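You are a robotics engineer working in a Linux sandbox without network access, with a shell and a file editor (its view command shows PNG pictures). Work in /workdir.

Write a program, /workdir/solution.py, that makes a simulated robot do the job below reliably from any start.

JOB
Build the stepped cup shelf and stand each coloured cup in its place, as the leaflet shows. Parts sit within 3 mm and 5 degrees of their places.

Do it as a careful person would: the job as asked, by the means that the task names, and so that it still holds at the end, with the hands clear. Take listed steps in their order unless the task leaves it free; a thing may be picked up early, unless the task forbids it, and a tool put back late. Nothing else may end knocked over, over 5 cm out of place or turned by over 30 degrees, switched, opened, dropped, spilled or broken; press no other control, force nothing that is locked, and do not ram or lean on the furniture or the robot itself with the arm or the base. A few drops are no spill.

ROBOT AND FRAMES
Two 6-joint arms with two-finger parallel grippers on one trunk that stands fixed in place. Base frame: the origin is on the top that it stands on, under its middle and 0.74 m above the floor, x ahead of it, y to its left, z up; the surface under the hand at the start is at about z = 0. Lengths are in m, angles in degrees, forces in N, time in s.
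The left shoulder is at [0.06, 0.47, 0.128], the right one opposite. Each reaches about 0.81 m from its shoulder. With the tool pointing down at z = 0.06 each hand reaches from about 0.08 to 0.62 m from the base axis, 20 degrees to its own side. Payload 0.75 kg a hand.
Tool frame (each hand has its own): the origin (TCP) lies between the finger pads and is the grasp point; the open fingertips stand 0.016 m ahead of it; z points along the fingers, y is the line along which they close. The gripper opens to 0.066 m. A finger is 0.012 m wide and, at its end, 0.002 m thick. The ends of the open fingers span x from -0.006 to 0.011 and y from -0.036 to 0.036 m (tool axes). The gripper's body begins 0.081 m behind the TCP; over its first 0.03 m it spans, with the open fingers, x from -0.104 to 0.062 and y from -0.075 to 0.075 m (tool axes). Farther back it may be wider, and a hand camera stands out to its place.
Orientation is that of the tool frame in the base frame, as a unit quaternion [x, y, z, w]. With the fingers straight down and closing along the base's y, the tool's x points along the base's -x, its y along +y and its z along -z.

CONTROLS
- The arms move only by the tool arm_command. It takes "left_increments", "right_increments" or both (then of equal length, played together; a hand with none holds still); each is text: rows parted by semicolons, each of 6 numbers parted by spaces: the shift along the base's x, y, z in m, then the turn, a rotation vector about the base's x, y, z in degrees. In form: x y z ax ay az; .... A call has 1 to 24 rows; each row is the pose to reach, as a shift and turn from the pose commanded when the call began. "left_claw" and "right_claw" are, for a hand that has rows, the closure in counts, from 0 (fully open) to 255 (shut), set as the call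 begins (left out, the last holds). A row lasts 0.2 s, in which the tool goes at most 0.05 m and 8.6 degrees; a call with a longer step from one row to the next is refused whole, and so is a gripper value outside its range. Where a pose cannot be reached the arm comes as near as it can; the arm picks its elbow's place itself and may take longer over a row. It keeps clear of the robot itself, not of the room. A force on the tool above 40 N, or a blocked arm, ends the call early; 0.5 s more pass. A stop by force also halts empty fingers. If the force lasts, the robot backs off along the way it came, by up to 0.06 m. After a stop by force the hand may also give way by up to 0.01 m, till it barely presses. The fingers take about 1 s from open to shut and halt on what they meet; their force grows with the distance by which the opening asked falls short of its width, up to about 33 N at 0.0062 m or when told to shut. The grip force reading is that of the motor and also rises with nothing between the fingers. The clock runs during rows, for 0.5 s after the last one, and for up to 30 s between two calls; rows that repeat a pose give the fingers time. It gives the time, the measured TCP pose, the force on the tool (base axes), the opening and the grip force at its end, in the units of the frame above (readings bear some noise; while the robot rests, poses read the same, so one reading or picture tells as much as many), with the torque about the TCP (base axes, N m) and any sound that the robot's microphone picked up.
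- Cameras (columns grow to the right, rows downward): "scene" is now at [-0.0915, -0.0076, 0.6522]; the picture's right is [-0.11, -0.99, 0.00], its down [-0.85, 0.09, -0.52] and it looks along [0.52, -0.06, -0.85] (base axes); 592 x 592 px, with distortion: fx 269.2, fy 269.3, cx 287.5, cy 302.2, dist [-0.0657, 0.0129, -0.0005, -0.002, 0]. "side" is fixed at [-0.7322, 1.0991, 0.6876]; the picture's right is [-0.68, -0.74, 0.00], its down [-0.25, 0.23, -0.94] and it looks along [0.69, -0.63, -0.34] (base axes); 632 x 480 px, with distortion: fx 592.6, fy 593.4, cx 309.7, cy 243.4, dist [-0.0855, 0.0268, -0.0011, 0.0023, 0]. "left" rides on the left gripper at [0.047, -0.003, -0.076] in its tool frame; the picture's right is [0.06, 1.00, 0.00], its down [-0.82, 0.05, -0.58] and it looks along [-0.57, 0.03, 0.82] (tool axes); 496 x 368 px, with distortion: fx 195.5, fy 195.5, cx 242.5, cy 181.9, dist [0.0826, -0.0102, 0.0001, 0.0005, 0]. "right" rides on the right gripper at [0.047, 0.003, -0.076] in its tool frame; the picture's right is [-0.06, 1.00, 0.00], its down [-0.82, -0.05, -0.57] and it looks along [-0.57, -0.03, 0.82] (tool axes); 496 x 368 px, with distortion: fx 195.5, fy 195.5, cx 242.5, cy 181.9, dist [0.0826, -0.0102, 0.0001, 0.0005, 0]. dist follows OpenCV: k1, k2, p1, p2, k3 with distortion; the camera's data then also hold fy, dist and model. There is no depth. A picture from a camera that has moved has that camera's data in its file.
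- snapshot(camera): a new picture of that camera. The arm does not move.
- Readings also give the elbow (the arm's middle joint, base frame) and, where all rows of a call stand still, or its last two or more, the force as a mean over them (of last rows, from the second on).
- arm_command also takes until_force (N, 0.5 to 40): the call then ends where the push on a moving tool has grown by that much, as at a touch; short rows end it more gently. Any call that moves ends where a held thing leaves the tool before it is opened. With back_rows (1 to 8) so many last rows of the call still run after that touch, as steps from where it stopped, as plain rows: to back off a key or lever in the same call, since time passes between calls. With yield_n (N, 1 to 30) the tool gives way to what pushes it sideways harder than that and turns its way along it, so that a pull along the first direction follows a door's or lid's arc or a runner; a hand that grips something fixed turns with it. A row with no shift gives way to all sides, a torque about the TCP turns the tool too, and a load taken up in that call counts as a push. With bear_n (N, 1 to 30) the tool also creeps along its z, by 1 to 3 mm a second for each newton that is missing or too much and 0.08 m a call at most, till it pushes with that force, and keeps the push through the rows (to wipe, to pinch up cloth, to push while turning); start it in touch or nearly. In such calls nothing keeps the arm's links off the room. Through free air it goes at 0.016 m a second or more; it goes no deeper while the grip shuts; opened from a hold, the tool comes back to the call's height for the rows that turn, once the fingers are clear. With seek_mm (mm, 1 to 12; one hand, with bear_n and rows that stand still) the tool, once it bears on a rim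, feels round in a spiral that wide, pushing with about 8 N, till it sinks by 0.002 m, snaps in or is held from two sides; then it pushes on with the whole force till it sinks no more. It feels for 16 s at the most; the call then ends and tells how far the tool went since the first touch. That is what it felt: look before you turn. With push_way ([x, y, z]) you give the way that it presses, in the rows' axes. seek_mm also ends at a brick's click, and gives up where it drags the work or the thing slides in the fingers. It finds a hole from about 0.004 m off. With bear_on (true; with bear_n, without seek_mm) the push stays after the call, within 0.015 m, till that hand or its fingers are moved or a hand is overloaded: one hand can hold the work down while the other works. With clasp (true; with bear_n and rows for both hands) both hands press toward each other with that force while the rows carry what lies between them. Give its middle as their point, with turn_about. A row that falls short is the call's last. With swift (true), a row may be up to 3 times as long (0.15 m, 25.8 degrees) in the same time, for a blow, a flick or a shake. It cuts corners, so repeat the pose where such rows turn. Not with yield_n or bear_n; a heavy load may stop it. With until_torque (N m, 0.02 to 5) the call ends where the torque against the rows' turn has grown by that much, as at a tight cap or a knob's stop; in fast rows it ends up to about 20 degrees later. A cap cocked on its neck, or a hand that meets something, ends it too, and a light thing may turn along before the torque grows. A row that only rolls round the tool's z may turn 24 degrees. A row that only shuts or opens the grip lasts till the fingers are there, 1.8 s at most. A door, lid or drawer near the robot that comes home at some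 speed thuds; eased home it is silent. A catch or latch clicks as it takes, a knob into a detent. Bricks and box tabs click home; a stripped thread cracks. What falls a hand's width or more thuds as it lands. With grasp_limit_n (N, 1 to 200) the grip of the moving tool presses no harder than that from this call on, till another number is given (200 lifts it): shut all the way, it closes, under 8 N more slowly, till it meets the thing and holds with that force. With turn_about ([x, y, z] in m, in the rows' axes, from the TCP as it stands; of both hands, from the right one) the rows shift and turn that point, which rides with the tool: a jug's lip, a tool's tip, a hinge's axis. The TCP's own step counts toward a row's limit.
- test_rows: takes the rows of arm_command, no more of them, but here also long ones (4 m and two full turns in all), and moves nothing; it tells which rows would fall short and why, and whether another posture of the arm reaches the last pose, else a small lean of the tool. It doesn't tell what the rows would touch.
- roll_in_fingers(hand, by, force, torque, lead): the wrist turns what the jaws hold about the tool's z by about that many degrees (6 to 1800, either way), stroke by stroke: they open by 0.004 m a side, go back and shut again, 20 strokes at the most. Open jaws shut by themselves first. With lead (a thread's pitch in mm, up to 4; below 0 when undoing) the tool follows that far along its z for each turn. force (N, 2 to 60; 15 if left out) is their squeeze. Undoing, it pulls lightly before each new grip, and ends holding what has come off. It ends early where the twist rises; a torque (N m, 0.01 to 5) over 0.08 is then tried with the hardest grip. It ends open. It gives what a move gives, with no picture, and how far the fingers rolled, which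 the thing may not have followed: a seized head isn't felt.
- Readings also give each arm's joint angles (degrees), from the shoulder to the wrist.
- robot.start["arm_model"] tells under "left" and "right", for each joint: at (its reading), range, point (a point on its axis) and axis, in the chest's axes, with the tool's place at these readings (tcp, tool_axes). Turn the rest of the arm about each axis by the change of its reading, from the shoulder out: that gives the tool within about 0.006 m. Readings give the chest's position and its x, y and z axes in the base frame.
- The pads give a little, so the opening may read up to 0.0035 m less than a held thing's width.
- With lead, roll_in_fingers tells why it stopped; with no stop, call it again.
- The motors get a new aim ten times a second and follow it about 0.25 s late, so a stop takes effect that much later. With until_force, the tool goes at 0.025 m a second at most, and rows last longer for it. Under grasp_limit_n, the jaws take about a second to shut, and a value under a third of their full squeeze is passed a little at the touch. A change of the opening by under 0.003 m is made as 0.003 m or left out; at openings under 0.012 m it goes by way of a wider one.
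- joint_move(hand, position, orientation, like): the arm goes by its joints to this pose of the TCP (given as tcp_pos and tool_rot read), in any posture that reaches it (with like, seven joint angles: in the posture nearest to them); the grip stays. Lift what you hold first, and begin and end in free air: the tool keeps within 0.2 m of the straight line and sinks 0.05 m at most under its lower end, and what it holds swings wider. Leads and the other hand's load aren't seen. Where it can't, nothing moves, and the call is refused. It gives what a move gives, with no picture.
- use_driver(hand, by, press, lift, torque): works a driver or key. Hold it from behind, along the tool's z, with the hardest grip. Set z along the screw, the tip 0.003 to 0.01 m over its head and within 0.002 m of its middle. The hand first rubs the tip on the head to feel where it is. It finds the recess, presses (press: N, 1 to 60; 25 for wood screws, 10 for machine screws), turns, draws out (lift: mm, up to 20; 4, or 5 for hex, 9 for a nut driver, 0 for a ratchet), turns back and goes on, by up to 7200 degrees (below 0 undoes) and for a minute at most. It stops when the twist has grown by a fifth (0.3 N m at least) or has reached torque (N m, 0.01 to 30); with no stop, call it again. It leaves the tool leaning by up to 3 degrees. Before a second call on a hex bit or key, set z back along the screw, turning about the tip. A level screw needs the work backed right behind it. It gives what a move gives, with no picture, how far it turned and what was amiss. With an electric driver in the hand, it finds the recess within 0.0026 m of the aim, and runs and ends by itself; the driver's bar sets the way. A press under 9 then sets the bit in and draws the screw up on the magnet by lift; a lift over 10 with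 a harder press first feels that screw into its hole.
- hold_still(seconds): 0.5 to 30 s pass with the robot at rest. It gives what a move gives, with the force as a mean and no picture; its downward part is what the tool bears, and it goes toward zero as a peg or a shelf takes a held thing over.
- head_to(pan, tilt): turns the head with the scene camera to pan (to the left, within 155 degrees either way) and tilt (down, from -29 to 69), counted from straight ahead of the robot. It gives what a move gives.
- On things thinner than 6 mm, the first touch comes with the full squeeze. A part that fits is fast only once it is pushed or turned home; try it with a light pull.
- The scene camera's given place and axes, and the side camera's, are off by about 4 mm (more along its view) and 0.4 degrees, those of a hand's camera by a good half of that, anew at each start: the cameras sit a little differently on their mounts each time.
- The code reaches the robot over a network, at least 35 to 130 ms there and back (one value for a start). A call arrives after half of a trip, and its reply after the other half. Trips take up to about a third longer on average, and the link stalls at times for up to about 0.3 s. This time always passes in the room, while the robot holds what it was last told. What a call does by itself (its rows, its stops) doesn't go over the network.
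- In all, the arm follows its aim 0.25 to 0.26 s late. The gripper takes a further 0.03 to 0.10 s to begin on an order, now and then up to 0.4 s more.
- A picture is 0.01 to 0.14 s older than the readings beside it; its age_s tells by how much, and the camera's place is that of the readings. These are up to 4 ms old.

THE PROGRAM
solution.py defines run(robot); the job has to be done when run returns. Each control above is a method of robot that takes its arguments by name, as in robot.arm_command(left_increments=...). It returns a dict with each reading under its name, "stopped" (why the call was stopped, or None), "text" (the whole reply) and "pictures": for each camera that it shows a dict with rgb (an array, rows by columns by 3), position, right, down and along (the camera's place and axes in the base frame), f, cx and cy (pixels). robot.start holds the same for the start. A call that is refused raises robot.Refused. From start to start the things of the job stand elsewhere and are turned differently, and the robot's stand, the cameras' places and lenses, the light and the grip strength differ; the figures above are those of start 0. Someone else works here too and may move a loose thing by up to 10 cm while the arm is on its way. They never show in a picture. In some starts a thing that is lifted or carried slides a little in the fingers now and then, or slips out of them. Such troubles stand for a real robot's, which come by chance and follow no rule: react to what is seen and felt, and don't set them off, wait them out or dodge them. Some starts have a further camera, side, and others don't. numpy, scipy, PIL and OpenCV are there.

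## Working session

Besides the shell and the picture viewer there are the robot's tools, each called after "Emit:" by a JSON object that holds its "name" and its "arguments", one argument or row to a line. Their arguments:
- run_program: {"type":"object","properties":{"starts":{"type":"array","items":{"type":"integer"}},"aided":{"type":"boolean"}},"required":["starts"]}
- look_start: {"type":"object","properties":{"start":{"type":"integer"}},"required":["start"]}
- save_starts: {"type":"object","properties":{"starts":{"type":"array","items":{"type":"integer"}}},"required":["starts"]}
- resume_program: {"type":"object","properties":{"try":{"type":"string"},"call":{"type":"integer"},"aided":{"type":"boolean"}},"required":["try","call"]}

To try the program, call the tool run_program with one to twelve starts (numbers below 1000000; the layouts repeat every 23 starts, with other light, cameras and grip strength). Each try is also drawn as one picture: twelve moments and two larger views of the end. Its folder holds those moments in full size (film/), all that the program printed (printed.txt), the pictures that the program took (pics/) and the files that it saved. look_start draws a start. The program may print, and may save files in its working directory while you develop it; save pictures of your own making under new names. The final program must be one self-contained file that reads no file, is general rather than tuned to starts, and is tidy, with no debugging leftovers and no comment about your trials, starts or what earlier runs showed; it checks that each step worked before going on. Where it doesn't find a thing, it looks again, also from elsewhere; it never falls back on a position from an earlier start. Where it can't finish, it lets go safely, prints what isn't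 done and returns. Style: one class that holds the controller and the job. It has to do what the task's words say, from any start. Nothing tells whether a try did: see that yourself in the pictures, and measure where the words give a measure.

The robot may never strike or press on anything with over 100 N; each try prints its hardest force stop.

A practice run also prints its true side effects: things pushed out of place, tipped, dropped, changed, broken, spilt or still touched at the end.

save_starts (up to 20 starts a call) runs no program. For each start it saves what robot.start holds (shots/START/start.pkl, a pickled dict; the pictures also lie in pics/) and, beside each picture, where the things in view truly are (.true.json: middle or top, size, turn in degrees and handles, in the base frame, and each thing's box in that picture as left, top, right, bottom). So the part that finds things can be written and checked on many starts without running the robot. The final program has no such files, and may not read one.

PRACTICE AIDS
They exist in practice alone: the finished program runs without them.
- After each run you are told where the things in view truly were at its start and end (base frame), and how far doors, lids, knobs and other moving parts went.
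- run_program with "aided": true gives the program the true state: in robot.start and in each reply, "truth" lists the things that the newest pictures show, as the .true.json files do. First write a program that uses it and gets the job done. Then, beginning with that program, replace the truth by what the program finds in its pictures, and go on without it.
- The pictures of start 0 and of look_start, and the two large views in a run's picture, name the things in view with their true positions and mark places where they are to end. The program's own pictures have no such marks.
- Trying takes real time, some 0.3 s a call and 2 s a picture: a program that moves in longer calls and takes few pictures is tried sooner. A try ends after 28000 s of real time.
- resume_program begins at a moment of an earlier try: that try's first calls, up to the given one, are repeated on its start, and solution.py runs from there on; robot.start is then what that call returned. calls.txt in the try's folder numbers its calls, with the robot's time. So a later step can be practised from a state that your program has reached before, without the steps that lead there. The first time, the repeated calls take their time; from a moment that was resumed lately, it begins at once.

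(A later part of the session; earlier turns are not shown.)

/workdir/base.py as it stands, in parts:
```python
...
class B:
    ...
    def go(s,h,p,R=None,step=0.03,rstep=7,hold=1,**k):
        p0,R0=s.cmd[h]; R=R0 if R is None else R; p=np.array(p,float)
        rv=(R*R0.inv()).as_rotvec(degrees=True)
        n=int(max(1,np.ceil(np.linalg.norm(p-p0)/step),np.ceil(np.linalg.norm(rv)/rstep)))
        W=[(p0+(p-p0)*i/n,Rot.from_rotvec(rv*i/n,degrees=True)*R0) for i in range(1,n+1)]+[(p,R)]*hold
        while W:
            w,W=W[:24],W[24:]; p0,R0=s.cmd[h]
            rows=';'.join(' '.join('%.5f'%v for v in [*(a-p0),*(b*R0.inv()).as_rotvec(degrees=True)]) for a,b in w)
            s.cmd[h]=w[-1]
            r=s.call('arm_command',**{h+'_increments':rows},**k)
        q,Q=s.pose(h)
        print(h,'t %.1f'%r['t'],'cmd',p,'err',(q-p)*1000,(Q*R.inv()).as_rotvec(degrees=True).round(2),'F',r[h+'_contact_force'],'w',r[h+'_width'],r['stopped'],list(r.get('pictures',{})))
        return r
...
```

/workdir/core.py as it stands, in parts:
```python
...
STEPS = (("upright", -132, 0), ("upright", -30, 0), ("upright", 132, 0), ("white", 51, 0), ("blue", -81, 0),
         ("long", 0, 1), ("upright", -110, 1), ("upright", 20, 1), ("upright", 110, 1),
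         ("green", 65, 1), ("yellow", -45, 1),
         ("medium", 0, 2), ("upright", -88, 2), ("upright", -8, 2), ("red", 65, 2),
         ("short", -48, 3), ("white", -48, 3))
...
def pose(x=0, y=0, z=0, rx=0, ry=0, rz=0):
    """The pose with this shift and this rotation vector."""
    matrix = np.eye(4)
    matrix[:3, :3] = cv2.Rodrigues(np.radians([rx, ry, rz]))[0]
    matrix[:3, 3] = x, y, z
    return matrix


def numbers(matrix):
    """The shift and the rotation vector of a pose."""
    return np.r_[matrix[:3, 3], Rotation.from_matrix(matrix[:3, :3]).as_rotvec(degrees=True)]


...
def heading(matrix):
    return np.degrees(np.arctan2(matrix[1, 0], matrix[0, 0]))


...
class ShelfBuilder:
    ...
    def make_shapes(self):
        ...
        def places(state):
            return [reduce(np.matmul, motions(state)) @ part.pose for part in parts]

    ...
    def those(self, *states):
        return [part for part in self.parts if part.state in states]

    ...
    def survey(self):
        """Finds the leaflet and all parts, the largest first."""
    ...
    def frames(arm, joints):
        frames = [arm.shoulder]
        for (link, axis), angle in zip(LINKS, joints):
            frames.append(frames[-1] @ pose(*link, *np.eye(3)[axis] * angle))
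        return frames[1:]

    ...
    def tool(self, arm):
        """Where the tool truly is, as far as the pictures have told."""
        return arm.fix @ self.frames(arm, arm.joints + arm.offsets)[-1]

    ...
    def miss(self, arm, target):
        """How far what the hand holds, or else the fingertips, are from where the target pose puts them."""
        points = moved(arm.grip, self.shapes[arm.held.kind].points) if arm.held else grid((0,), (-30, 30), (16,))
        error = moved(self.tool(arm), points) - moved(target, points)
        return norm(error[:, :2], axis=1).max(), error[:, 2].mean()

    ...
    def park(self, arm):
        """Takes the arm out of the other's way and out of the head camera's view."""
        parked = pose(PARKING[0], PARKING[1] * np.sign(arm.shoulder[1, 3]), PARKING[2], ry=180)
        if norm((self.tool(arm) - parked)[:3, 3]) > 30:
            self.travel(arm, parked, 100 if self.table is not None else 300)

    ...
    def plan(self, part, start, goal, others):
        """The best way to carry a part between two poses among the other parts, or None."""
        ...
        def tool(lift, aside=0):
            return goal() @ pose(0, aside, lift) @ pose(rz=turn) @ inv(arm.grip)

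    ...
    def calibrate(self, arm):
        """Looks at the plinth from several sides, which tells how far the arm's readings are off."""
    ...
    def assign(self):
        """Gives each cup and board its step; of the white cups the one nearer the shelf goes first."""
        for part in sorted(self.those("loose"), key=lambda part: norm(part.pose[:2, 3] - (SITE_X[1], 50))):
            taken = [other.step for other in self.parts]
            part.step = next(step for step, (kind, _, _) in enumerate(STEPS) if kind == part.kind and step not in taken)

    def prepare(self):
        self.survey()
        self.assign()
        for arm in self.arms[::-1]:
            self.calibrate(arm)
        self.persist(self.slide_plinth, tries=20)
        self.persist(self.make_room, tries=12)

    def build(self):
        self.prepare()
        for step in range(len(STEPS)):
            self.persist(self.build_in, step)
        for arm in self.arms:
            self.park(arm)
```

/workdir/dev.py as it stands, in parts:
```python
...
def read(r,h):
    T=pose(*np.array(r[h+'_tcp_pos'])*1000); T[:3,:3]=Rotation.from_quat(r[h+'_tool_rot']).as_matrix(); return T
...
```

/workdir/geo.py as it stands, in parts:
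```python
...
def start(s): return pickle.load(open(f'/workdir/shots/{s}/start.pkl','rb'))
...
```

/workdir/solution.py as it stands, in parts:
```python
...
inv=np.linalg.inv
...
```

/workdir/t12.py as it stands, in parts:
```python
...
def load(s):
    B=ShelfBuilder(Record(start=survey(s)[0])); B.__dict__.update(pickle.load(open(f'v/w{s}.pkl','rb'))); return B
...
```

```bash
cd /workdir && cat src/g_job.py; cat dev.py; cat t11.py t12.py; cat solution.py | head -120
```

```text
    # ------------------------------------------------------------------ handling parts

    def find(self, part, view):
        """Looks for a part that is not where it was: in this picture first, then from elsewhere."""
        self.parts = self.without(part)
        part.state = "loose"
        for view in chain([view], self.overviews()):
            part.pose = pose(z=self.shapes[part.kind].height / 2)
            if self.locate(view, [part]):
                return
        raise RuntimeError(f"the {part.kind} part is nowhere to be seen")

    def inspect(self, arm, part):
        """Measures a part from close by; fails if it is far from where it was believed to be."""
        believed, state = part.pose, part.state
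        view = self.look(arm, *[part] * (state == "loose"))
        doubt = (2, 2, 1, 2, 2, 2) if state == "racked" else (7, 7, 5, 4, 4, 3) if part.kind in BOARDS else (7, 7, 3, 1, 1, 0)
        result = self.refit(view, [part], doubt)
        if result.match < 0.3:
            self.find(part, view)
            raise RuntimeError(f"the {part.kind} part has moved")
        part.pose = result.places[0]
        self.orient(view, part)
        change = numbers(inv(believed) @ part.pose)
        if norm(change[:3]) > 12 or norm(change[3:]) > 6:
            raise RuntimeError(f"the {part.kind} part lies a little elsewhere")

    def pick(self, plan):
        arm, part, grasp = plan.arm, plan.part, plan.grasp
        part.pose = part.pose @ pose(rz=plan.turn)
        self.travel(arm, part.pose @ pose(z=HOVER) @ grasp)
        self.inspect(arm, part)
        self.settle(arm, part.pose @ pose(z=36) @ grasp, 1.3)
        self.follow(arm, [part.pose @ grasp], 12)
        if self.miss(arm, part.pose @ grasp)[1] > 4.5:
            raise RuntimeError(f"a finger came down on something beside the {part.kind} part")
        self.claw(arm, 0, CUP_GRIP if part.kind in CUPS else 200)
        if abs(arm.width - (42 if part.kind in CUPS else 57)) > 4.5:
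            raise RuntimeError(f"the fingers have missed the {part.kind} part")
        tool = self.tool(arm)
        slid = numbers(inv(tool) @ part.pose @ grasp)
        arm.held, arm.grip, part.state = part, pose(slid[0], 0, slid[2], ry=slid[4]) @ inv(grasp), "held"
        self.follow(arm, [pose(z=HOVER) @ tool], 12)

    def release(self, arm):
        """Opens the hand and lifts it clear."""
        part, arm.held = arm.held, None
        self.claw(arm, OPENING)
        if part:
            part.state = "loose"
        self.follow(arm, [pose(z=HOVER) @ self.tool(arm)], 12)

    def put(self, arm, goal, depth):
        """Sets the held part down, that deep into or onto what takes it; goal() tells its pose. Returns the way to view it."""
        part, obstacles = arm.held, self.obstacles(self.without(arm.held))
        _, turn = self.best_turn(arm, part.kind, goal(), inv(arm.grip), obstacles)

        def tool(lift, aside=0):
            return goal() @ pose(0, aside, lift) @ pose(rz=turn) @ inv(arm.grip)

        # A board hides what lies under it, so the hand looks from beside the shelf.
        points = self.hand_points(OPENING)
        asides = (65, -65) if depth and part.kind in BOARDS else (0,)
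        aside = max(asides, key=lambda aside: self.ease(arm, tool(35, aside), points, obstacles, (0,)))
        self.travel(arm, tool(35, aside))
        for attempt in range(5):
            view = self.look(arm)
            if arm.width < 30:
                raise RuntimeError(f"the {part.kind} part has slipped out")
            if depth and not view.shelf_seen:
                raise RuntimeError("the shelf is not where it was")
            if aside:
                self.follow(arm, [tool(26)])
            self.settle(arm, tool(depth + 6), 0.8)
            self.follow(arm, [tool(-4 if depth else -2)], 6)
            if depth and self.miss(arm, tool(0))[1] > 4:
                self.follow(arm, [pose(x, y) @ tool(0) for x, y, _ in ring(2 + attempt / 2, 0, 8)] + [tool(-4)])
            if self.miss(arm, tool(0))[1] < 4:
                self.release(arm)
                return tool(HOVER, aside) if aside else None
            self.follow(arm, [tool(30), tool(35, aside)])
        raise RuntimeError(f"the {part.kind} part does not go home")

    def put_aside(self, part, reserved):
        plan, spot = self.plan_aside(part, reserved)
        self.pick(plan)
        self.put(plan.arm, lambda: spot, 0)

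    def build_in(self, step):
        """Carries the step's part to its seat, and tells whether it is seen to sit there."""
        kind = STEPS[step][0]
        choice = [part for part in self.those("loose", "racked") if part.kind == kind and part.step in (step, None)]
        choice.sort(key=lambda part: (part.state != "loose", norm((part.pose - self.plinth.pose)[:2, 3])))
        for part in choice:
            plan = self.plan(part, part.pose, self.plinth.pose @ self.seat(step), self.without(part))
            if plan:
                break
        else:
            choice[0].step = step
            self.put_aside(choice[0], [self.site])
            return False
        arm, part.step = plan.arm, step
        self.pick(plan)
        self.put(arm, lambda: self.plinth.pose @ self.seat(step), 0 if kind in CUPS else 11)
        return self.sits(arm, part)

    def sits(self, arm, part):
        view = self.look(arm, part)
        result = self.refit(view, [part], (2, 2, 2, 1, 1, 0) if part.kind in CUPS else (2, 2, 3, 2, 2, 2))
        if result.match < 0.3:
            self.find(part, view)
            return False
        part.pose, seat = result.places[0], self.plinth.pose @ self.seat(part.step)
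        error = inv(seat) @ part.pose
        self.note5 = error[:3, 3], np.degrees(error[:2, 2]), heading(error)
        if norm(error[:2, 3]) > (1.7 if part.kind in CUPS else 2.5) or abs(error[2, 3]) > 3 or norm(error[:2, 2]) > 0.06:
            return False
        part.pose, part.state = seat, "built"
        return True

    # ------------------------------------------------------------------ the plinth

    def calibrate(self, arm):
        """Looks at the plinth from several sides, which tells how far the arm's readings are off."""
        toward = (self.plinth.pose - arm.shoulder)[:2, 3]
        bearing = np.degrees(np.arctan2(toward[1], toward[0]))
        for height, lean, roll in ((220, 35, 0), (160, 15, 50), (130, 25, -40)):
            tool = pose(*self.plinth.pose[:2, 3], height, rz=bearing) @ pose(-20, ry=180 - lean) @ pose(rz=roll)
            self.travel(arm, self.frames(arm, self.raised(arm, tool, 0) + arm.offsets)[-1], 205)
            view = self.look(arm)
            if not view.shelf_seen:
                raise RuntimeError("the shelf is not where it was")
        self.orient(view, self.plinth)

    def on_site(self):
        x, y = self.plinth.pose[:2, 3]
        side = self.plinth.pose[1, 0]
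        return SITE_X[0] - 20 < x < SITE_X[-1] + 12 and abs(y - 50 - 15 * side) < 22 and abs(side) > 0.985

    def slide_plinth(self):
        """One move toward the place that both arms reach: clears a part out of the way, or pulls at an end."""
        if self.on_site():
            self.site = self.plinth.pose
            return True
        path, in_the_way = self.plan_slide()
        self.site = path[-1]
        if in_the_way:
            self.put_aside(in_the_way[0], path)
            return False
        arm, pinch, count = self.plan_stroke(path)
        self.travel(arm, pose(z=35) @ self.plinth.pose @ pinch)
        if not self.look(arm).shelf_seen:
            raise RuntimeError("the shelf is not where it was")
        self.claw(arm, 19.5)
        self.settle(arm, pose(z=13) @ self.plinth.pose @ pinch, 0.9)
        self.follow(arm, [self.plinth.pose @ pinch], 6)
        if self.miss(arm, self.plinth.pose @ pinch)[1] > 3.5:
            raise RuntimeError("the finger has missed the plinth's slot")
        self.claw(arm, 0)
        self.follow(arm, [place @ pinch for place in path[1:count]], 10)
        x, y = (self.tool(arm) @ inv(pinch))[:2, 3]
        self.plinth.pose = pose(x, y, 12, rz=heading(self.tool(arm) @ inv(pinch)))
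        self.covariance[12:, 12:] += np.diag((5, 5, 2)) ** 2
        self.claw(arm, 17)
        self.follow(arm, [pose(z=HOVER) @ self.tool(arm)], 8)
        self.claw(arm, OPENING)
        if not self.look(arm).shelf_seen:
            raise RuntimeError("the shelf is not where it was")
        return False

    def make_room(self):
        """Moves a part that the grown shelf would keep the hands from; tells whether there is none."""
        for part in self.those("loose"):
            plan = self.plan_later(part, part.pose)
            if not plan or plan.ease < 0.3 and norm((part.pose - self.site)[:2, 3]) < 250:
                self.put_aside(part, [self.site])
                return False
        return True

    # ------------------------------------------------------------------ the job

    def recover(self):
        for arm in self.arms:
            if arm.held and arm.width > 30:
                raise RuntimeError("still holding")
            if arm.held or self.tool(arm)[2, 3] < 280:
                self.release(arm)

    def persist(self, attempt, *arguments, tries=8):
        """Repeats an attempt till it tells that it is done, and recovers from whatever goes wrong in it."""
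        for _ in range(tries):
            try:
                if attempt(*arguments):
                    return
            except RuntimeError as trouble:
                print("trouble:", trouble)
                self.recover()
        raise RuntimeError("too many tries")

    def assign(self):
        """Gives each cup and board its step; of the white cups the one nearer the shelf goes first."""
        for part in sorted(self.those("loose"), key=lambda part: norm(part.pose[:2, 3] - (SITE_X[1], 50))):
            taken = [other.step for other in self.parts]
            part.step = next(step for step, (kind, _, _) in enumerate(STEPS) if kind == part.kind and step not in taken)

    def prepare(self):
        self.survey()
        self.assign()
        for arm in self.arms[::-1]:
            self.calibrate(arm)
        self.persist(self.slide_plinth, tries=20)
        self.persist(self.make_room, tries=12)

    def build(self):
        self.prepare()
        for step in range(len(STEPS)):
            self.persist(self.build_in, step)
        for arm in self.arms:
            self.park(arm)
import glob,pickle,sys,time,os
src=''.join(open(f).read() for f in sorted(glob.glob('/workdir/src/[a-y]_*.py')))
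if open('/workdir/core.py').read()!=src: open(f'/workdir/core{os.getpid()}','w').write(src); os.replace(f'/workdir/core{os.getpid()}','/workdir/core.py')
from core import *
np.set_printoptions(precision=2,suppress=True,linewidth=200)
from tr import truth
def survey(s):
    run=glob.glob(f'runs/01[12]_start{s}')[0]; st,log=pickle.load(open(run+'/log.pkl','rb'))
    return st,[r for n,k,r,c in log if n=='snapshot']
def read(r,h):
    T=pose(*np.array(r[h+'_tcp_pos'])*1000); T[:3,:3]=Rotation.from_quat(r[h+'_tool_rot']).as_matrix(); return T
def draw(v,f,s=2,gamma=0.7):
    im=cv2.resize((255*(v.image/255.)**gamma).astype(np.uint8),None,fx=s,fy=s,interpolation=cv2.INTER_CUBIC)
    for e in ([] if f is None else [x.edge for x in f] if isinstance(f,list) else [f.edge]):
      for p,g in zip(e.pixels,e.votes/e.weight):
        cv2.circle(im,tuple(((p+0.5)*s*4-2).round().astype(int)),4,(0,255,0) if g>0.25 else (0,120,255),-1,cv2.LINE_AA,2)
    return im[:,:,::-1].copy()
def sheet(I,cols,f):
    I=I+[0*I[0]]*(-len(I)%cols); cv2.imwrite(f,np.vstack([np.hstack(I[i:i+cols]) for i in range(0,len(I),cols)]))
from dev import *
import types
B=ShelfBuilder.__new__(ShelfBuilder); B.shapes=B.make_shapes()
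I=[]
loc=B.locate
def locate(v,g):
    global out
    ok=loc(v,g); d=min((g[0].pose[:3,3]-np.array(t['centre'])*1000 for t in T),key=norm)
    out+=f' |{g[0].kind[:2]} '+' '.join('%.0f/%.0f'%(100*a,100*b) for a,b in B.note[:2])+(' e%.0f'%norm(d) if norm(d)<40 else '')+(' o%.0f,%.0f'%B.note2 if g[0].kind in('plinth','long','medium') else '')+('' if ok else ' MISSED'); return ok
B.locate=locate; B.robot=Record(head_to=lambda **k:0)
for s in map(int,sys.argv[1:]):
    t0=time.time(); T=truth(s); out=f'{s}'
    v=B.make_view(survey(s)[1][0]['pictures']['scene']); B.overviews=lambda:[v]; B.robot.start=survey(s)[0]; B.arms=[B.make_arm('left',1),B.make_arm('right',-1)]
    for a in B.arms: a.joints=B.inverse(a,pose(280,a.shoulder[1,3]*48/47,300,ry=180))
    B.mask_arms(v)
    B.parts=[Record(kind=k,pose=p,state='fixed',step=None) for k,p in (('post',pose()),('foot',pose(60,470)),('foot',pose(60,-470)))]; B.plinth=Record(kind='plinth',state='built',pose=pose(z=12),step=None)
    try: B.survey()
    except RuntimeError as e: print(e); B.find_clutter(v)
    print(out,'%.0fs'%(time.time()-t0))
    pickle.dump({k:getattr(B,k) for k in ('parts','plinth','walls','table','clutter','bare')},open(f'v/w{s}.pkl','wb'))
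    im=B.on_map(v,v.image,0).astype(np.uint8); im[~B.bare]//=2; im[B.clutter]=(255,0,255); cv2.imwrite(f'v/w{s}.png',im[::-1,::-1,::-1])
    cv2.imwrite(f'v/d{s}.png',draw(v,[B.refit(v,[p],(.1,)*6) for p in B.parts if p.kind in BOARDS or p.kind=='leaflet'],3)[300:1200,800:])
# offline dry run of the planners on the surveyed layouts
from dev import *
def load(s):
    B=ShelfBuilder(Record(start=survey(s)[0])); B.__dict__.update(pickle.load(open(f'v/w{s}.pkl','rb'))); return B
if __name__=='__main__':
  for s in map(int,sys.argv[1:]):
    t0=time.time(); B=load(s); B.assign(); out=f'{s}:'
    def aside(part,res):
        global out
        plan,spot=B.plan_aside(part,res); out+=f' {part.kind[:3]}>{plan.arm.name[0]}{plan.lean}({spot[0,3]:.0f},{spot[1,3]:.0f})e{plan.ease:.1f}'; part.pose=spot
    B.put_aside=aside
    try:
        for i in range(12):
            if B.on_site(): break
            path,way=B.plan_slide(); B.site=path[-1]
            if way: aside(way[0],path); continue
            arm,pinch,n=B.plan_stroke(path); B.plinth.pose=path[n-1]; out+=f' S{arm.name[0]}{n}c{B.note4:.1f}'
        B.site=B.plinth.pose; out+=f' [{B.site[0,3]:.0f},{B.site[1,3]:.0f}]'
        for i in range(8):
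            if B.make_room(): break
        out+=' |'
        def pick(plan):
            global out
            B.cur=plan; out+=f' {plan.part.kind[0]}{plan.arm.name[0].upper()}{plan.lean}'+(f'!{plan.ease:.1f}' if plan.ease<0.5 else '')
        def sits(arm,part): part.pose=B.plinth.pose@B.seat(part.step); part.state='built'; return True
        B.pick=pick; B.put=lambda *a:0; B.sits=sits
        for k in range(len(STEPS)):
            for i in range(3):
                if B.build_in(k): break
    except RuntimeError as e: out+=' FAIL '+str(e)
    print(out,'%.0fs'%(time.time()-t0),flush=True)
import numpy as np
from scipy.spatial.transform import Rotation as Rot
SIDE={'left':1,'right':-1}
def pose(p=(0,0,0),x=0,y=0,z=0):
    T=np.eye(4); T[:3,:3]=Rot.from_euler('xyz',[x,y,z],degrees=True).as_matrix(); T[:3,3]=p; return T
def frames(h,q):
    T=pose((0.06,0.47*SIDE[h],0.128)); out=[]
    for link,ax,a in zip([(0,0,0),(0,0,0),(0.05955,0,0.3),(0,0,0.2),(0,0,0.1),(0,0,0.1998)],'zyyzyz',q):
        T=T@pose(link,**{ax:a}); out.append(T)
    return out
def fk(h,q): return frames(h,q)[-1]
def ik(h,T):
    w=T[:3,3]-0.1998*T[:3,2]-(0.06,0.47*SIDE[h],0.128); r=np.hypot(w[0],w[1]); d=np.linalg.norm(w); a=np.hypot(0.05955,0.3); k=np.degrees(np.arctan2(0.05955,0.3))
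    bend=np.degrees(np.arccos(np.clip((d*d-a*a-0.09)/(0.6*a),-1,1)))
    q0=np.degrees(np.arctan2(w[1],w[0])); q1=np.degrees(np.arctan2(r,w[2])-np.arctan2(0.3*np.sin(np.radians(bend)),a+0.3*np.cos(np.radians(bend))))-k; q2=bend+k
    R=pose(y=q1+q2,z=q0)[:3,:3].T@T[:3,:3]
    return np.array([q0,q1,q2,*Rot.from_matrix(R).as_euler('ZYZ',degrees=True)])
def tool(p,yaw=0,pitch=0): return pose(p,y=180-pitch,z=yaw)
def read(r,h):
    T=np.eye(4); T[:3,:3]=Rot.from_quat(r[h+'_tool_rot']).as_matrix(); T[:3,3]=r[h+'_tcp_pos']; return T
import pickle
np.set_printoptions(precision=2, suppress=True, linewidth=160)
inv=np.linalg.inv
FR=np.array([0.22,0.65,0.5,0.2,0.18,0.3])
def sag(h,q):
    F=frames(h,q); t=np.cross(F[5][:3,2],[0,0,-1]); s1,s2=np.sin(np.radians([q[1]+11,q[1]+q[2]]))
    return np.array([0,1.2*s1+0.6*s2,0.5*s2,0.4*t@F[3][:3,2],0.4*t@F[4][:3,1],0])
class M:
    def __init__(s,robot):
        s.r=robot; s.last=robot.start; s.log=[]; s.bias={h:np.zeros(6) for h in SIDE}
        s.cmd={h:fk(h,s.q(h)-sag(h,s.q(h))) for h in SIDE}
    def q(s,h): return ik(h,read(s.last,h))
    def call(s,name,**k):
        r=getattr(s.r,name)(**k)
        if 'left_tcp_pos' in r: s.last=r
        s.log.append((name,k,r,{h:c.copy() for h,c in s.cmd.items()})); return r
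    def path(s,h,W,**k):
        while W:
            w,W=W[:24],W[24:]; C=s.cmd[h]
            rows=';'.join(' '.join('%.5f'%v for v in [*(T[:3,3]-C[:3,3]),*Rot.from_matrix(T[:3,:3]@C[:3,:3].T).as_rotvec(degrees=True)]) for T in w)
            s.cmd[h]=w[-1]
            r=s.call('arm_command',**{h+'_increments':rows},**k)
        return r
    def go(s,h,T,step=0.025,hold=2,relax=1,k=4,f=1,**o):
        C=read(s.last,h); rv=Rot.from_matrix(T[:3,:3]@C[:3,:3].T).as_rotvec(degrees=True); d=T[:3,3]-C[:3,3]
        n=int(max(1,np.ceil(np.linalg.norm(d)/step),np.ceil(np.linalg.norm(rv)/6))); W=[]; p=s.q(h); push=np.zeros(6)
        for i in range(1,n+1):
            A=np.eye(4); A[:3,:3]=Rot.from_rotvec(rv*i/n,degrees=True).as_matrix()@C[:3,:3]; A[:3,3]=C[:3,3]+d*i/n
            q=ik(h,A); push=np.clip(push+k*(q-p),-FR*f,FR*f); p=q; u=q-sag(h,q)+s.bias[h]; W.append(fk(h,u+push))
        s.path(h,W+W[-1:]*hold+[fk(h,u)]*relax,**o)
        return q-s.q(h)
    def snap(s,c): return s.call('snapshot',camera=c)
    def save(s): pickle.dump((s.r.start,s.log),open('log.pkl','wb'))
def run(robot):
    b=M(robot); o=dict(hold=0,relax=0)
    for h in SIDE:
        T=read(b.last,h); T[2,3]=max(T[2,3],0.28); b.go(h,T,**o); b.go(h,tool([0.28,0.48*SIDE[h],0.3]),**o)
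    b.call('head_to',pan=-8,tilt=55); b.snap('scene')
    b.go('left',tool([0.36,0.3,0.25],-10),**o); b.snap('left')
    b.go('left',tool([0.25,0.2,0.25],-60),**o); b.snap('left')
    b.go('right',tool([0.27,-0.36,0.25],15),**o); b.snap('right')
    b.save()
```

View /workdir/start0/pics/000_scene.png

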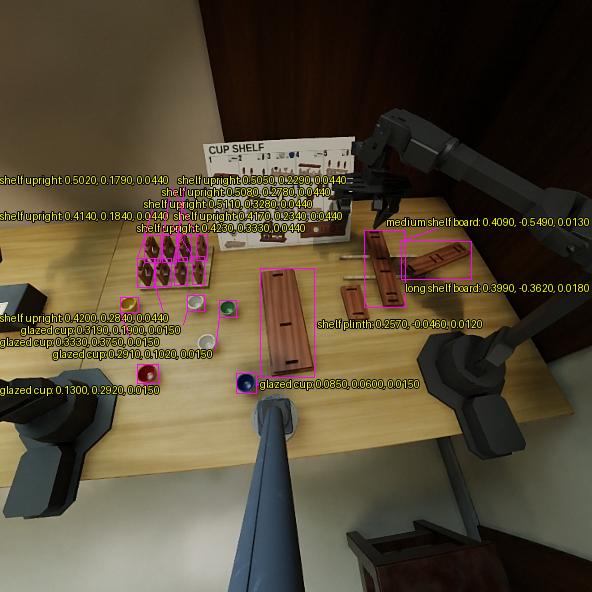

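View /workdir/start0/pics/000_side.png

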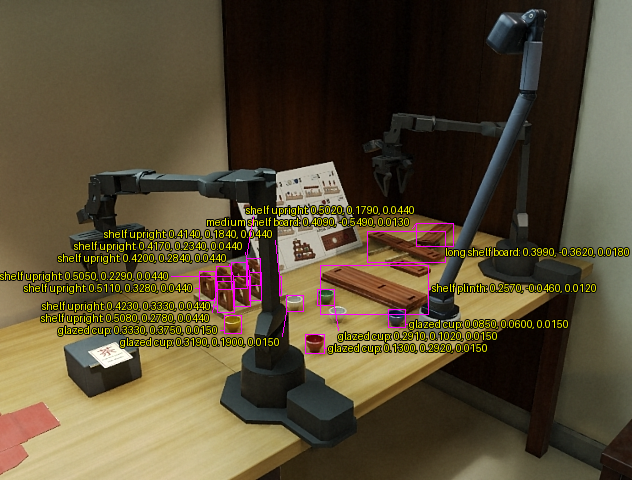

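```bash
cd /workdir && cat tr.py && ls runs | tail -5 && ls runs/012_start22 && cat runs/012_start22/calls.txt | cut -c1-200 | head -20 && python3 -c "
import json;d=json.load(open('shots/0/pics/000_scene.true.json'));print(json.dumps(d)[:1500])"
```

```text
import json,glob
def truth(s):
    T={}
    for f in glob.glob(f'shots/{s}/pics/*.true.json'):
        for t in json.load(open(f))['things']:
            T[(t['name'],tuple(t['centre']))]=t
    return [T[k] for k in sorted(T)]
if __name__=='__main__':
  keys=set()
  for s in range(24):
    T=truth(s); print(s, len(T), end=' ')
    for t in T:
        keys|=set(t)
        if 'board' in t['name'] or 'plinth' in t['name']: print('|',t['name'].replace('shelf ','')[:5],t['centre'],t['yaw'],t['tilt'],end=' ')
    U=[t for t in T if 'upright' in t['name']]
    print('| U',len(U),U[0]['centre'],U[0]['yaw'])
  print(keys, set((t['name'],tuple(t['size'])) for s in range(24) for t in truth(s)))
012_start18
012_start19
012_start20
012_start21
012_start22
calls.txt
film
film.png
log.pkl
pics
printed.txt
solution.py
1 1.2 s arm_command
2 5.4 s arm_command
3 6.2 s arm_command
4 9.2 s arm_command
5 10.4 s head_to
6 10.5 s snapshot
7 13.0 s arm_command
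8 13.1 s snapshot
9 15.6 s arm_command
10 15.7 s snapshot
11 17.7 s arm_command
12 17.9 s snapshot
{"time_s": 0.0, "things": [{"name": "shelf plinth", "centre": [0.257, -0.046, 0.012], "size": [0.31, 0.104, 0.024], "yaw": 2.0, "tilt": 0, "foot_top_z": [0.0, 0.024], "box": [260, 268, 314, 377]}, {"name": "shelf upright", "centre": [0.423, 0.333, 0.044], "size": [0.012, 0.058, 0.078], "yaw": -93.0, "tilt": 0, "foot_top_z": [0.005, 0.083], "box": [137, 258, 154, 287]}, {"name": "shelf upright", "centre": [0.42, 0.284, 0.044], "size": [0.012, 0.058, 0.078], "yaw": -93.0, "tilt": 0, "foot_top_z": [0.005, 0.083], "box": [155, 258, 171, 286]}, {"name": "shelf upright", "centre": [0.417, 0.234, 0.044], "size": [0.012, 0.058, 0.078], "yaw": -93.0, "tilt": 0, "foot_top_z": [0.005, 0.083], "box": [174, 257, 187, 285]}, {"name": "glazed cup", "centre": [0.085, 0.06, 0.015], "size": [0.044, 0.042, 0.031], "yaw": -143.0, "tilt": 0, "foot_top_z": [0.0, 0.031], "box": [236, 373, 256, 393]}, {"name": "glazed cup", "centre": [0.319, 0.19, 0.015], "size": [0.044, 0.042, 0.031], "yaw": -2.0, "tilt": 0, "foot_top_z": [0.0, 0.031], "box": [187, 295, 204, 311]}, {"name": "long shelf board", "centre": [0.399, -0.362, 0.018], "size": [0.29, 0.058, 0.012], "yaw": -4.0, "tilt": 0, "foot_top_z": [0.012, 0.024], "box": [364, 230, 405, 307]}, {"name": "shelf upright", "centre": [0.414, 0.184, 0.044], "size": [0.012, 0.058, 0.078], "yaw": -93.0, "tilt": 0, "foot_top_z": [0.005, 0.083], "box": [192, 256, 204, 284]}, {"name": "shelf upright", "centre": [0.511, 0.328, 0.044], "size": [0.012, 0.058, 0.078],
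```

```bash
cd /workdir
cat > src/z_dbg.py <<'E'


# ---------------------------------------------------------------- DEBUG
import pickle, time, base64, zlib, traceback
np.set_printoptions(precision=1, suppress=True, linewidth=220)
LOG = open("log.txt", "w")


class Spy:
    def __init__(s, robot, count):
        s.r, s.start, s.Refused, s.n, s.last, s.truth, s.pics, s.calls = robot, robot.start, robot.Refused, count, robot.start, robot.start.get("truth"), 0, []

    def __getattr__(s, name):
        def call(**k):
            try:
                r = getattr(s.r, name)(**k)
            except s.r.Refused as e:
                s.n += 1
                log("REFUSED", name, e)
                raise
            s.n += 1
            s.calls.append((s.n, name, k, {a: b for a, b in r.items() if a not in ("pictures", "text")}))
            if "left_tcp_pos" in r: s.last = r
            if name == "snapshot": s.truth = r.get("truth"); s.picture = r["pictures"][k["camera"]]
            if r.get("stopped") or "sound" in r: log("STOP", name, r.get("stopped"), r.get("sound"))
            return r
        return call


def log(*a):
    print(f"[{SPY.n} {SPY.last.get('t', 0):.0f}]", *a, file=LOG, flush=True)


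class Debug(ShelfBuilder):
    fits = []

    def fit(self, view, parts, blocks, ignored=()):
        r = super().fit(view, parts, blocks, ignored)
        if not hasattr(view, "fits"): view.fits = []
        view.fits.append(r)
        if view is getattr(self, "lastview", None):
            log("   fit", parts[0].kind, len(parts), "m%.2f n%.0f" % (r.match, r.count), "" if r.edge is None else numbers(inv(parts[0].pose) @ r.places[0]))
        return r

    def flush(self):
        view = getattr(self, "lastview", None)
        if view is not None:
            im = cv2.resize((255 * (view.image / 255.) ** 0.7).astype(np.uint8), None, fx=2, fy=2, interpolation=cv2.INTER_CUBIC)
            for f in getattr(view, "fits", []):
                if f.edge is not None:
                    for p, g in zip(f.edge.pixels, f.edge.votes / f.edge.weight):
                        cv2.circle(im, tuple(((p + 0.5) * 8 - 2).round().astype(int)), 4, (0, 255, 0) if g > 0.25 else (0, 120, 255), -1, cv2.LINE_AA, 2)
            cv2.putText(im, str(view.number), (5, 25), 0, 0.9, (255, 0, 255), 2)
            cv2.imwrite(f"o{view.number:04d}.jpg", im[:, :, ::-1], [cv2.IMWRITE_JPEG_QUALITY, 88])
        self.lastview = None

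    def state(self):
        return {k: v for k, v in self.__dict__.items() if k not in ("robot", "shapes", "lastview")}

    def make_view(self, picture):
        self.flush()
        view = super().make_view(picture)
        view.number = SPY.n
        if hasattr(self, "covariance"):
            self.lastview = view
            small = {k: v for k, v in self.state().items() if k not in ("table", "bare", "clutter")}
            pickle.dump((picture, small, SPY.truth), open(f"p{SPY.n:04d}.pkl", "wb"))
        return view

    def look(self, arm, *a, **k):
        view = super().look(arm, *a, **k)
        log("  look", arm.name, "shelf", getattr(view, "shelf_seen", None), "off", arm.offsets, "fix", numbers(inv(self.frames(arm, arm.joints + arm.offsets)[-1]) @ self.tool(arm)), "w%.1f" % arm.width)
        T = [t for t in SPY.truth or [] if "plinth" in t["name"]]
        if T:
            P = pose(*np.multiply(T[0]["centre"], 1000), rz=T[0]["yaw"])
            if P[:2, 0] @ self.plinth.pose[:2, 0] < 0: P = P @ pose(rz=180)
            log("   plinth true-est", numbers(inv(self.plinth.pose) @ P)[[0, 1, 2, 5]])
        if arm.held and SPY.truth:
            t = min(SPY.truth, key=lambda t: norm(np.multiply(t["centre"], 1000) - arm.held.pose[:3, 3]))
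            log("   held true-est", inv(self.plinth.pose)[:3, :3] @ (np.multiply(t["centre"], 1000) - arm.held.pose[:3, 3]), "yaw %.0f/%.1f tilt %s/%.1f" % (t["yaw"], heading(arm.held.pose), t["tilt"], np.degrees(np.arccos(min(1, abs(arm.held.pose[2, 2]))))))
        return view

    def travel(self, arm, target, *a):
        super().travel(arm, target, *a)
        log("  travel", arm.name, target[:3, 3], "room %.0f" % self.note3)

    def settle(self, arm, target, *a):
        n = SPY.n
        super().settle(arm, target, *a)
        log("  settle", SPY.n - n, np.array(self.miss(arm, target)))

    def follow(self, arm, stops, *a):
        super().follow(arm, stops, *a)
        if a: log("  follow", len(stops), "miss", np.array(self.miss(arm, stops[-1])), "F", np.array(SPY.last[arm.name + "_contact_force"]))

    def claw(self, arm, *a):
        super().claw(arm, *a)
        log("  claw", a, "w%.1f" % arm.width, "f", SPY.last[arm.name + "_grasp_force"])

    def pick(self, plan):
        log("PICK", plan.part.kind, plan.arm.name, "lean", plan.lean, "ease %.2f" % plan.ease, plan.part.pose[:3, 3])
        return super().pick(plan)

    def put(self, arm, *a):
        log("PUT", arm.held.kind)
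        return super().put(arm, *a)

    def sits(self, arm, part, *a):
        self.note5 = None
        r = super().sits(arm, part, *a)
        log("SITS", part.kind, r, self.note5)
        return r

    def persist(self, attempt, *arguments, **k):
        def logged(*a):
            self.flush()
            log("=====", attempt.__name__, *a, "cpu %.0f" % time.process_time())
            pickle.dump((self.state(), attempt.__name__, a), open(f"s{SPY.n:04d}.pkl", "wb"))
            try:
                return attempt(*a)
            except RuntimeError as e:
                log("TROUBLE", e)
                print(f"[{SPY.n}]", attempt.__name__, *a, e)
                raise
        return super().persist(logged, *arguments, **k)


def run(robot):
    global SPY
    SPY = Spy(robot, RESUME[0] if RESUME else 0)
    if RESUME:
        b = Debug.__new__(Debug)
        b.robot, b.shapes = SPY, b.make_shapes()
        state, name, a = pickle.loads(zlib.decompress(base64.b64decode(RESUME[1])))
        b.__dict__.update(state)
    else:
        b = Debug(SPY)
    try:
        b.build()
    except Exception:
        print(traceback.format_exc()[-900:])
    b.flush()
    log("END cpu %.0f" % time.process_time())
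    print("calls", SPY.n, "t", SPY.last.get("t"))
    pickle.dump(SPY.calls, open("calls.pkl", "wb"))
E
cat > mk.py <<'E'
import sys,glob,base64,zlib,re
import dev
src=open('core.py').read()
if sys.argv[1:2]==['final']:
    src+=open('src/z_run.py').read()
else:
    res='None'
    if len(sys.argv)>2:
        d=glob.glob(f'runs/{sys.argv[1]}*')[0]; n=int(sys.argv[2])
        res=repr((n,base64.b64encode(zlib.compress(open(f'{d}/s{n:04d}.pkl','rb').read())).decode()))
    src+=open('src/z_dbg.py').read()+f'\nRESUME = {res}\n'
open('solution.py','w').write(src)
E
python3 - <<'E'
s=open('/workdir/src/g_job.py').read()
s=s.replace('''                print("trouble:", trouble)\n''','')
s=s.replace("except RuntimeError as trouble:","except RuntimeError:")
s=s[:s.index("    def prepare(self):")]+'''    def build(self):
        if self.table is None:
            self.survey()
            self.assign()
            for arm in self.arms[::-1]:
                self.calibrate(arm)
        self.persist(self.slide_plinth, tries=20)
        self.persist(self.make_room, tries=12)
        for step in range(len(self.those("built")) - 1, len(STEPS)):
            self.persist(self.build_in, step)
        for arm in self.arms:
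            self.park(arm)
'''
open('/workdir/src/g_job.py','w').write(s)
E
cp solution.py old_experiment.py; python3 mk.py && python3 -c "import solution" && rm -f log.txt
```

```text
(no output)
```

Emit:
{"name": "run_program", "arguments": {
  "starts": [0],
  "aided": true
}}

```text
start 0: the program ran to its end; ended at 964 s after 493 calls; force stops 0; side effects: curio board1 is still touched; picture: runs/013_start0/film.png
truly, at the start (base frame, m): shelf plinth middle [0.257, -0.046, 0.012], turned 2.0 degrees; shelf upright middle [0.423, 0.333, 0.044], turned -93.0 degrees; shelf upright middle [0.42, 0.284, 0.044], turned -93.0 degrees; shelf upright middle [0.417, 0.234, 0.044], turned -93.0 degrees; glazed cup middle [0.085, 0.06, 0.015], turned -143.0 degrees; glazed cup middle [0.319, 0.19, 0.015], turned -2.0 degrees; long shelf board middle [0.399, -0.362, 0.018], turned -4.0 degrees; shelf upright middle [0.414, 0.184, 0.044], turned -93.0 degrees; shelf upright middle [0.511, 0.328, 0.044], turned -93.0 degrees; shelf upright middle [0.508, 0.278, 0.044], turned -93.0 degrees; glazed cup middle [0.333, 0.375, 0.015], turned -89.0 degrees; glazed cup middle [0.291, 0.102, 0.015], turned -134.0 degrees; medium shelf board middle [0.409, -0.549, 0.013], turned 109.0 degrees; shelf upright middle [0.505, 0.229, 0.044], turned -93.0 degrees; shelf upright middle [0.502, 0.179, 0.044], turned -93.0 degrees; glazed cup middle [0.13, 0.292, 0.015], turned -81.0 degrees
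truly, at the end (base frame, m): shelf plinth middle [0.185, 0.033, 0.012], turned -88.0 degrees; shelf upright middle [0.189, -0.077, 0.12], turned 92.0 degrees; shelf upright middle [0.19, -0.099, 0.052], turned 92.0 degrees; shelf upright middle [0.183, 0.063, 0.052], turned -88.0 degrees; glazed cup middle [0.18, 0.113, 0.039], turned -89.0 degrees; glazed cup middle [0.319, 0.19, 0.015], turned -2.0 degrees; long shelf board middle [0.185, 0.033, 0.086], turned -88.0 degrees; shelf upright middle [0.179, 0.164, 0.052], turned 92.0 degrees; shelf upright middle [0.508, 0.329, 0.044], turned -94.0 degrees; shelf upright middle [0.505, 0.279, 0.044], turned -94.0 degrees; glazed cup middle [0.183, 0.076, 0.107], turned 59.0 degrees; glazed cup middle [0.188, -0.033, 0.107], turned 154.0 degrees; medium shelf board middle [0.245, 0.039, 0.187], turned -88.0 degrees; shelf upright middle [0.186, 0.013, 0.12], turned -88.0 degrees; shelf upright middle [0.18, 0.143, 0.12], turned -88.0 degrees; glazed cup middle [0.13, 0.292, 0.015], turned -81.0 degrees
[168] build_in 3 the fingers have missed the white part
[493] build_in 11 the medium part does not go home
^^^^^^^^^^^
  File "solution.py", line 1170, in put
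    return super().put(arm, *a)
           ~~~~~~~~~~~^^^^^^^^^
  File "solution.py", line 930, in put
    raise RuntimeError(f"the {part.kind} part does not go home")
RuntimeError: the medium part does not go home

During handling of the above exception, another exception occurred:

Traceback (most recent call last):
  File "solution.py", line 1203, in run
    b.build()
    ~~~~~~~^^
  File "solution.py", line 1062, in build
    self.persist(self.build_in, step)
    ~~~~~~~~~~~~^^^^^^^^^^^^^^^^^^^^^
  File "solution.py", line 1189, in persist
    return super().persist(logged, *arguments, **k)
           ~~~~~~~~~~~~~~~^^^^^^^^^^^^^^^^^^^^^^^^^
  File "solution.py", line 1044, in persist
    self.recover()
    ~~~~~~~~~~~~^^
  File "solution.py", line 1033, in recover
    raise RuntimeError("still holding")
RuntimeError: still holding

calls 493 t 963.5
```

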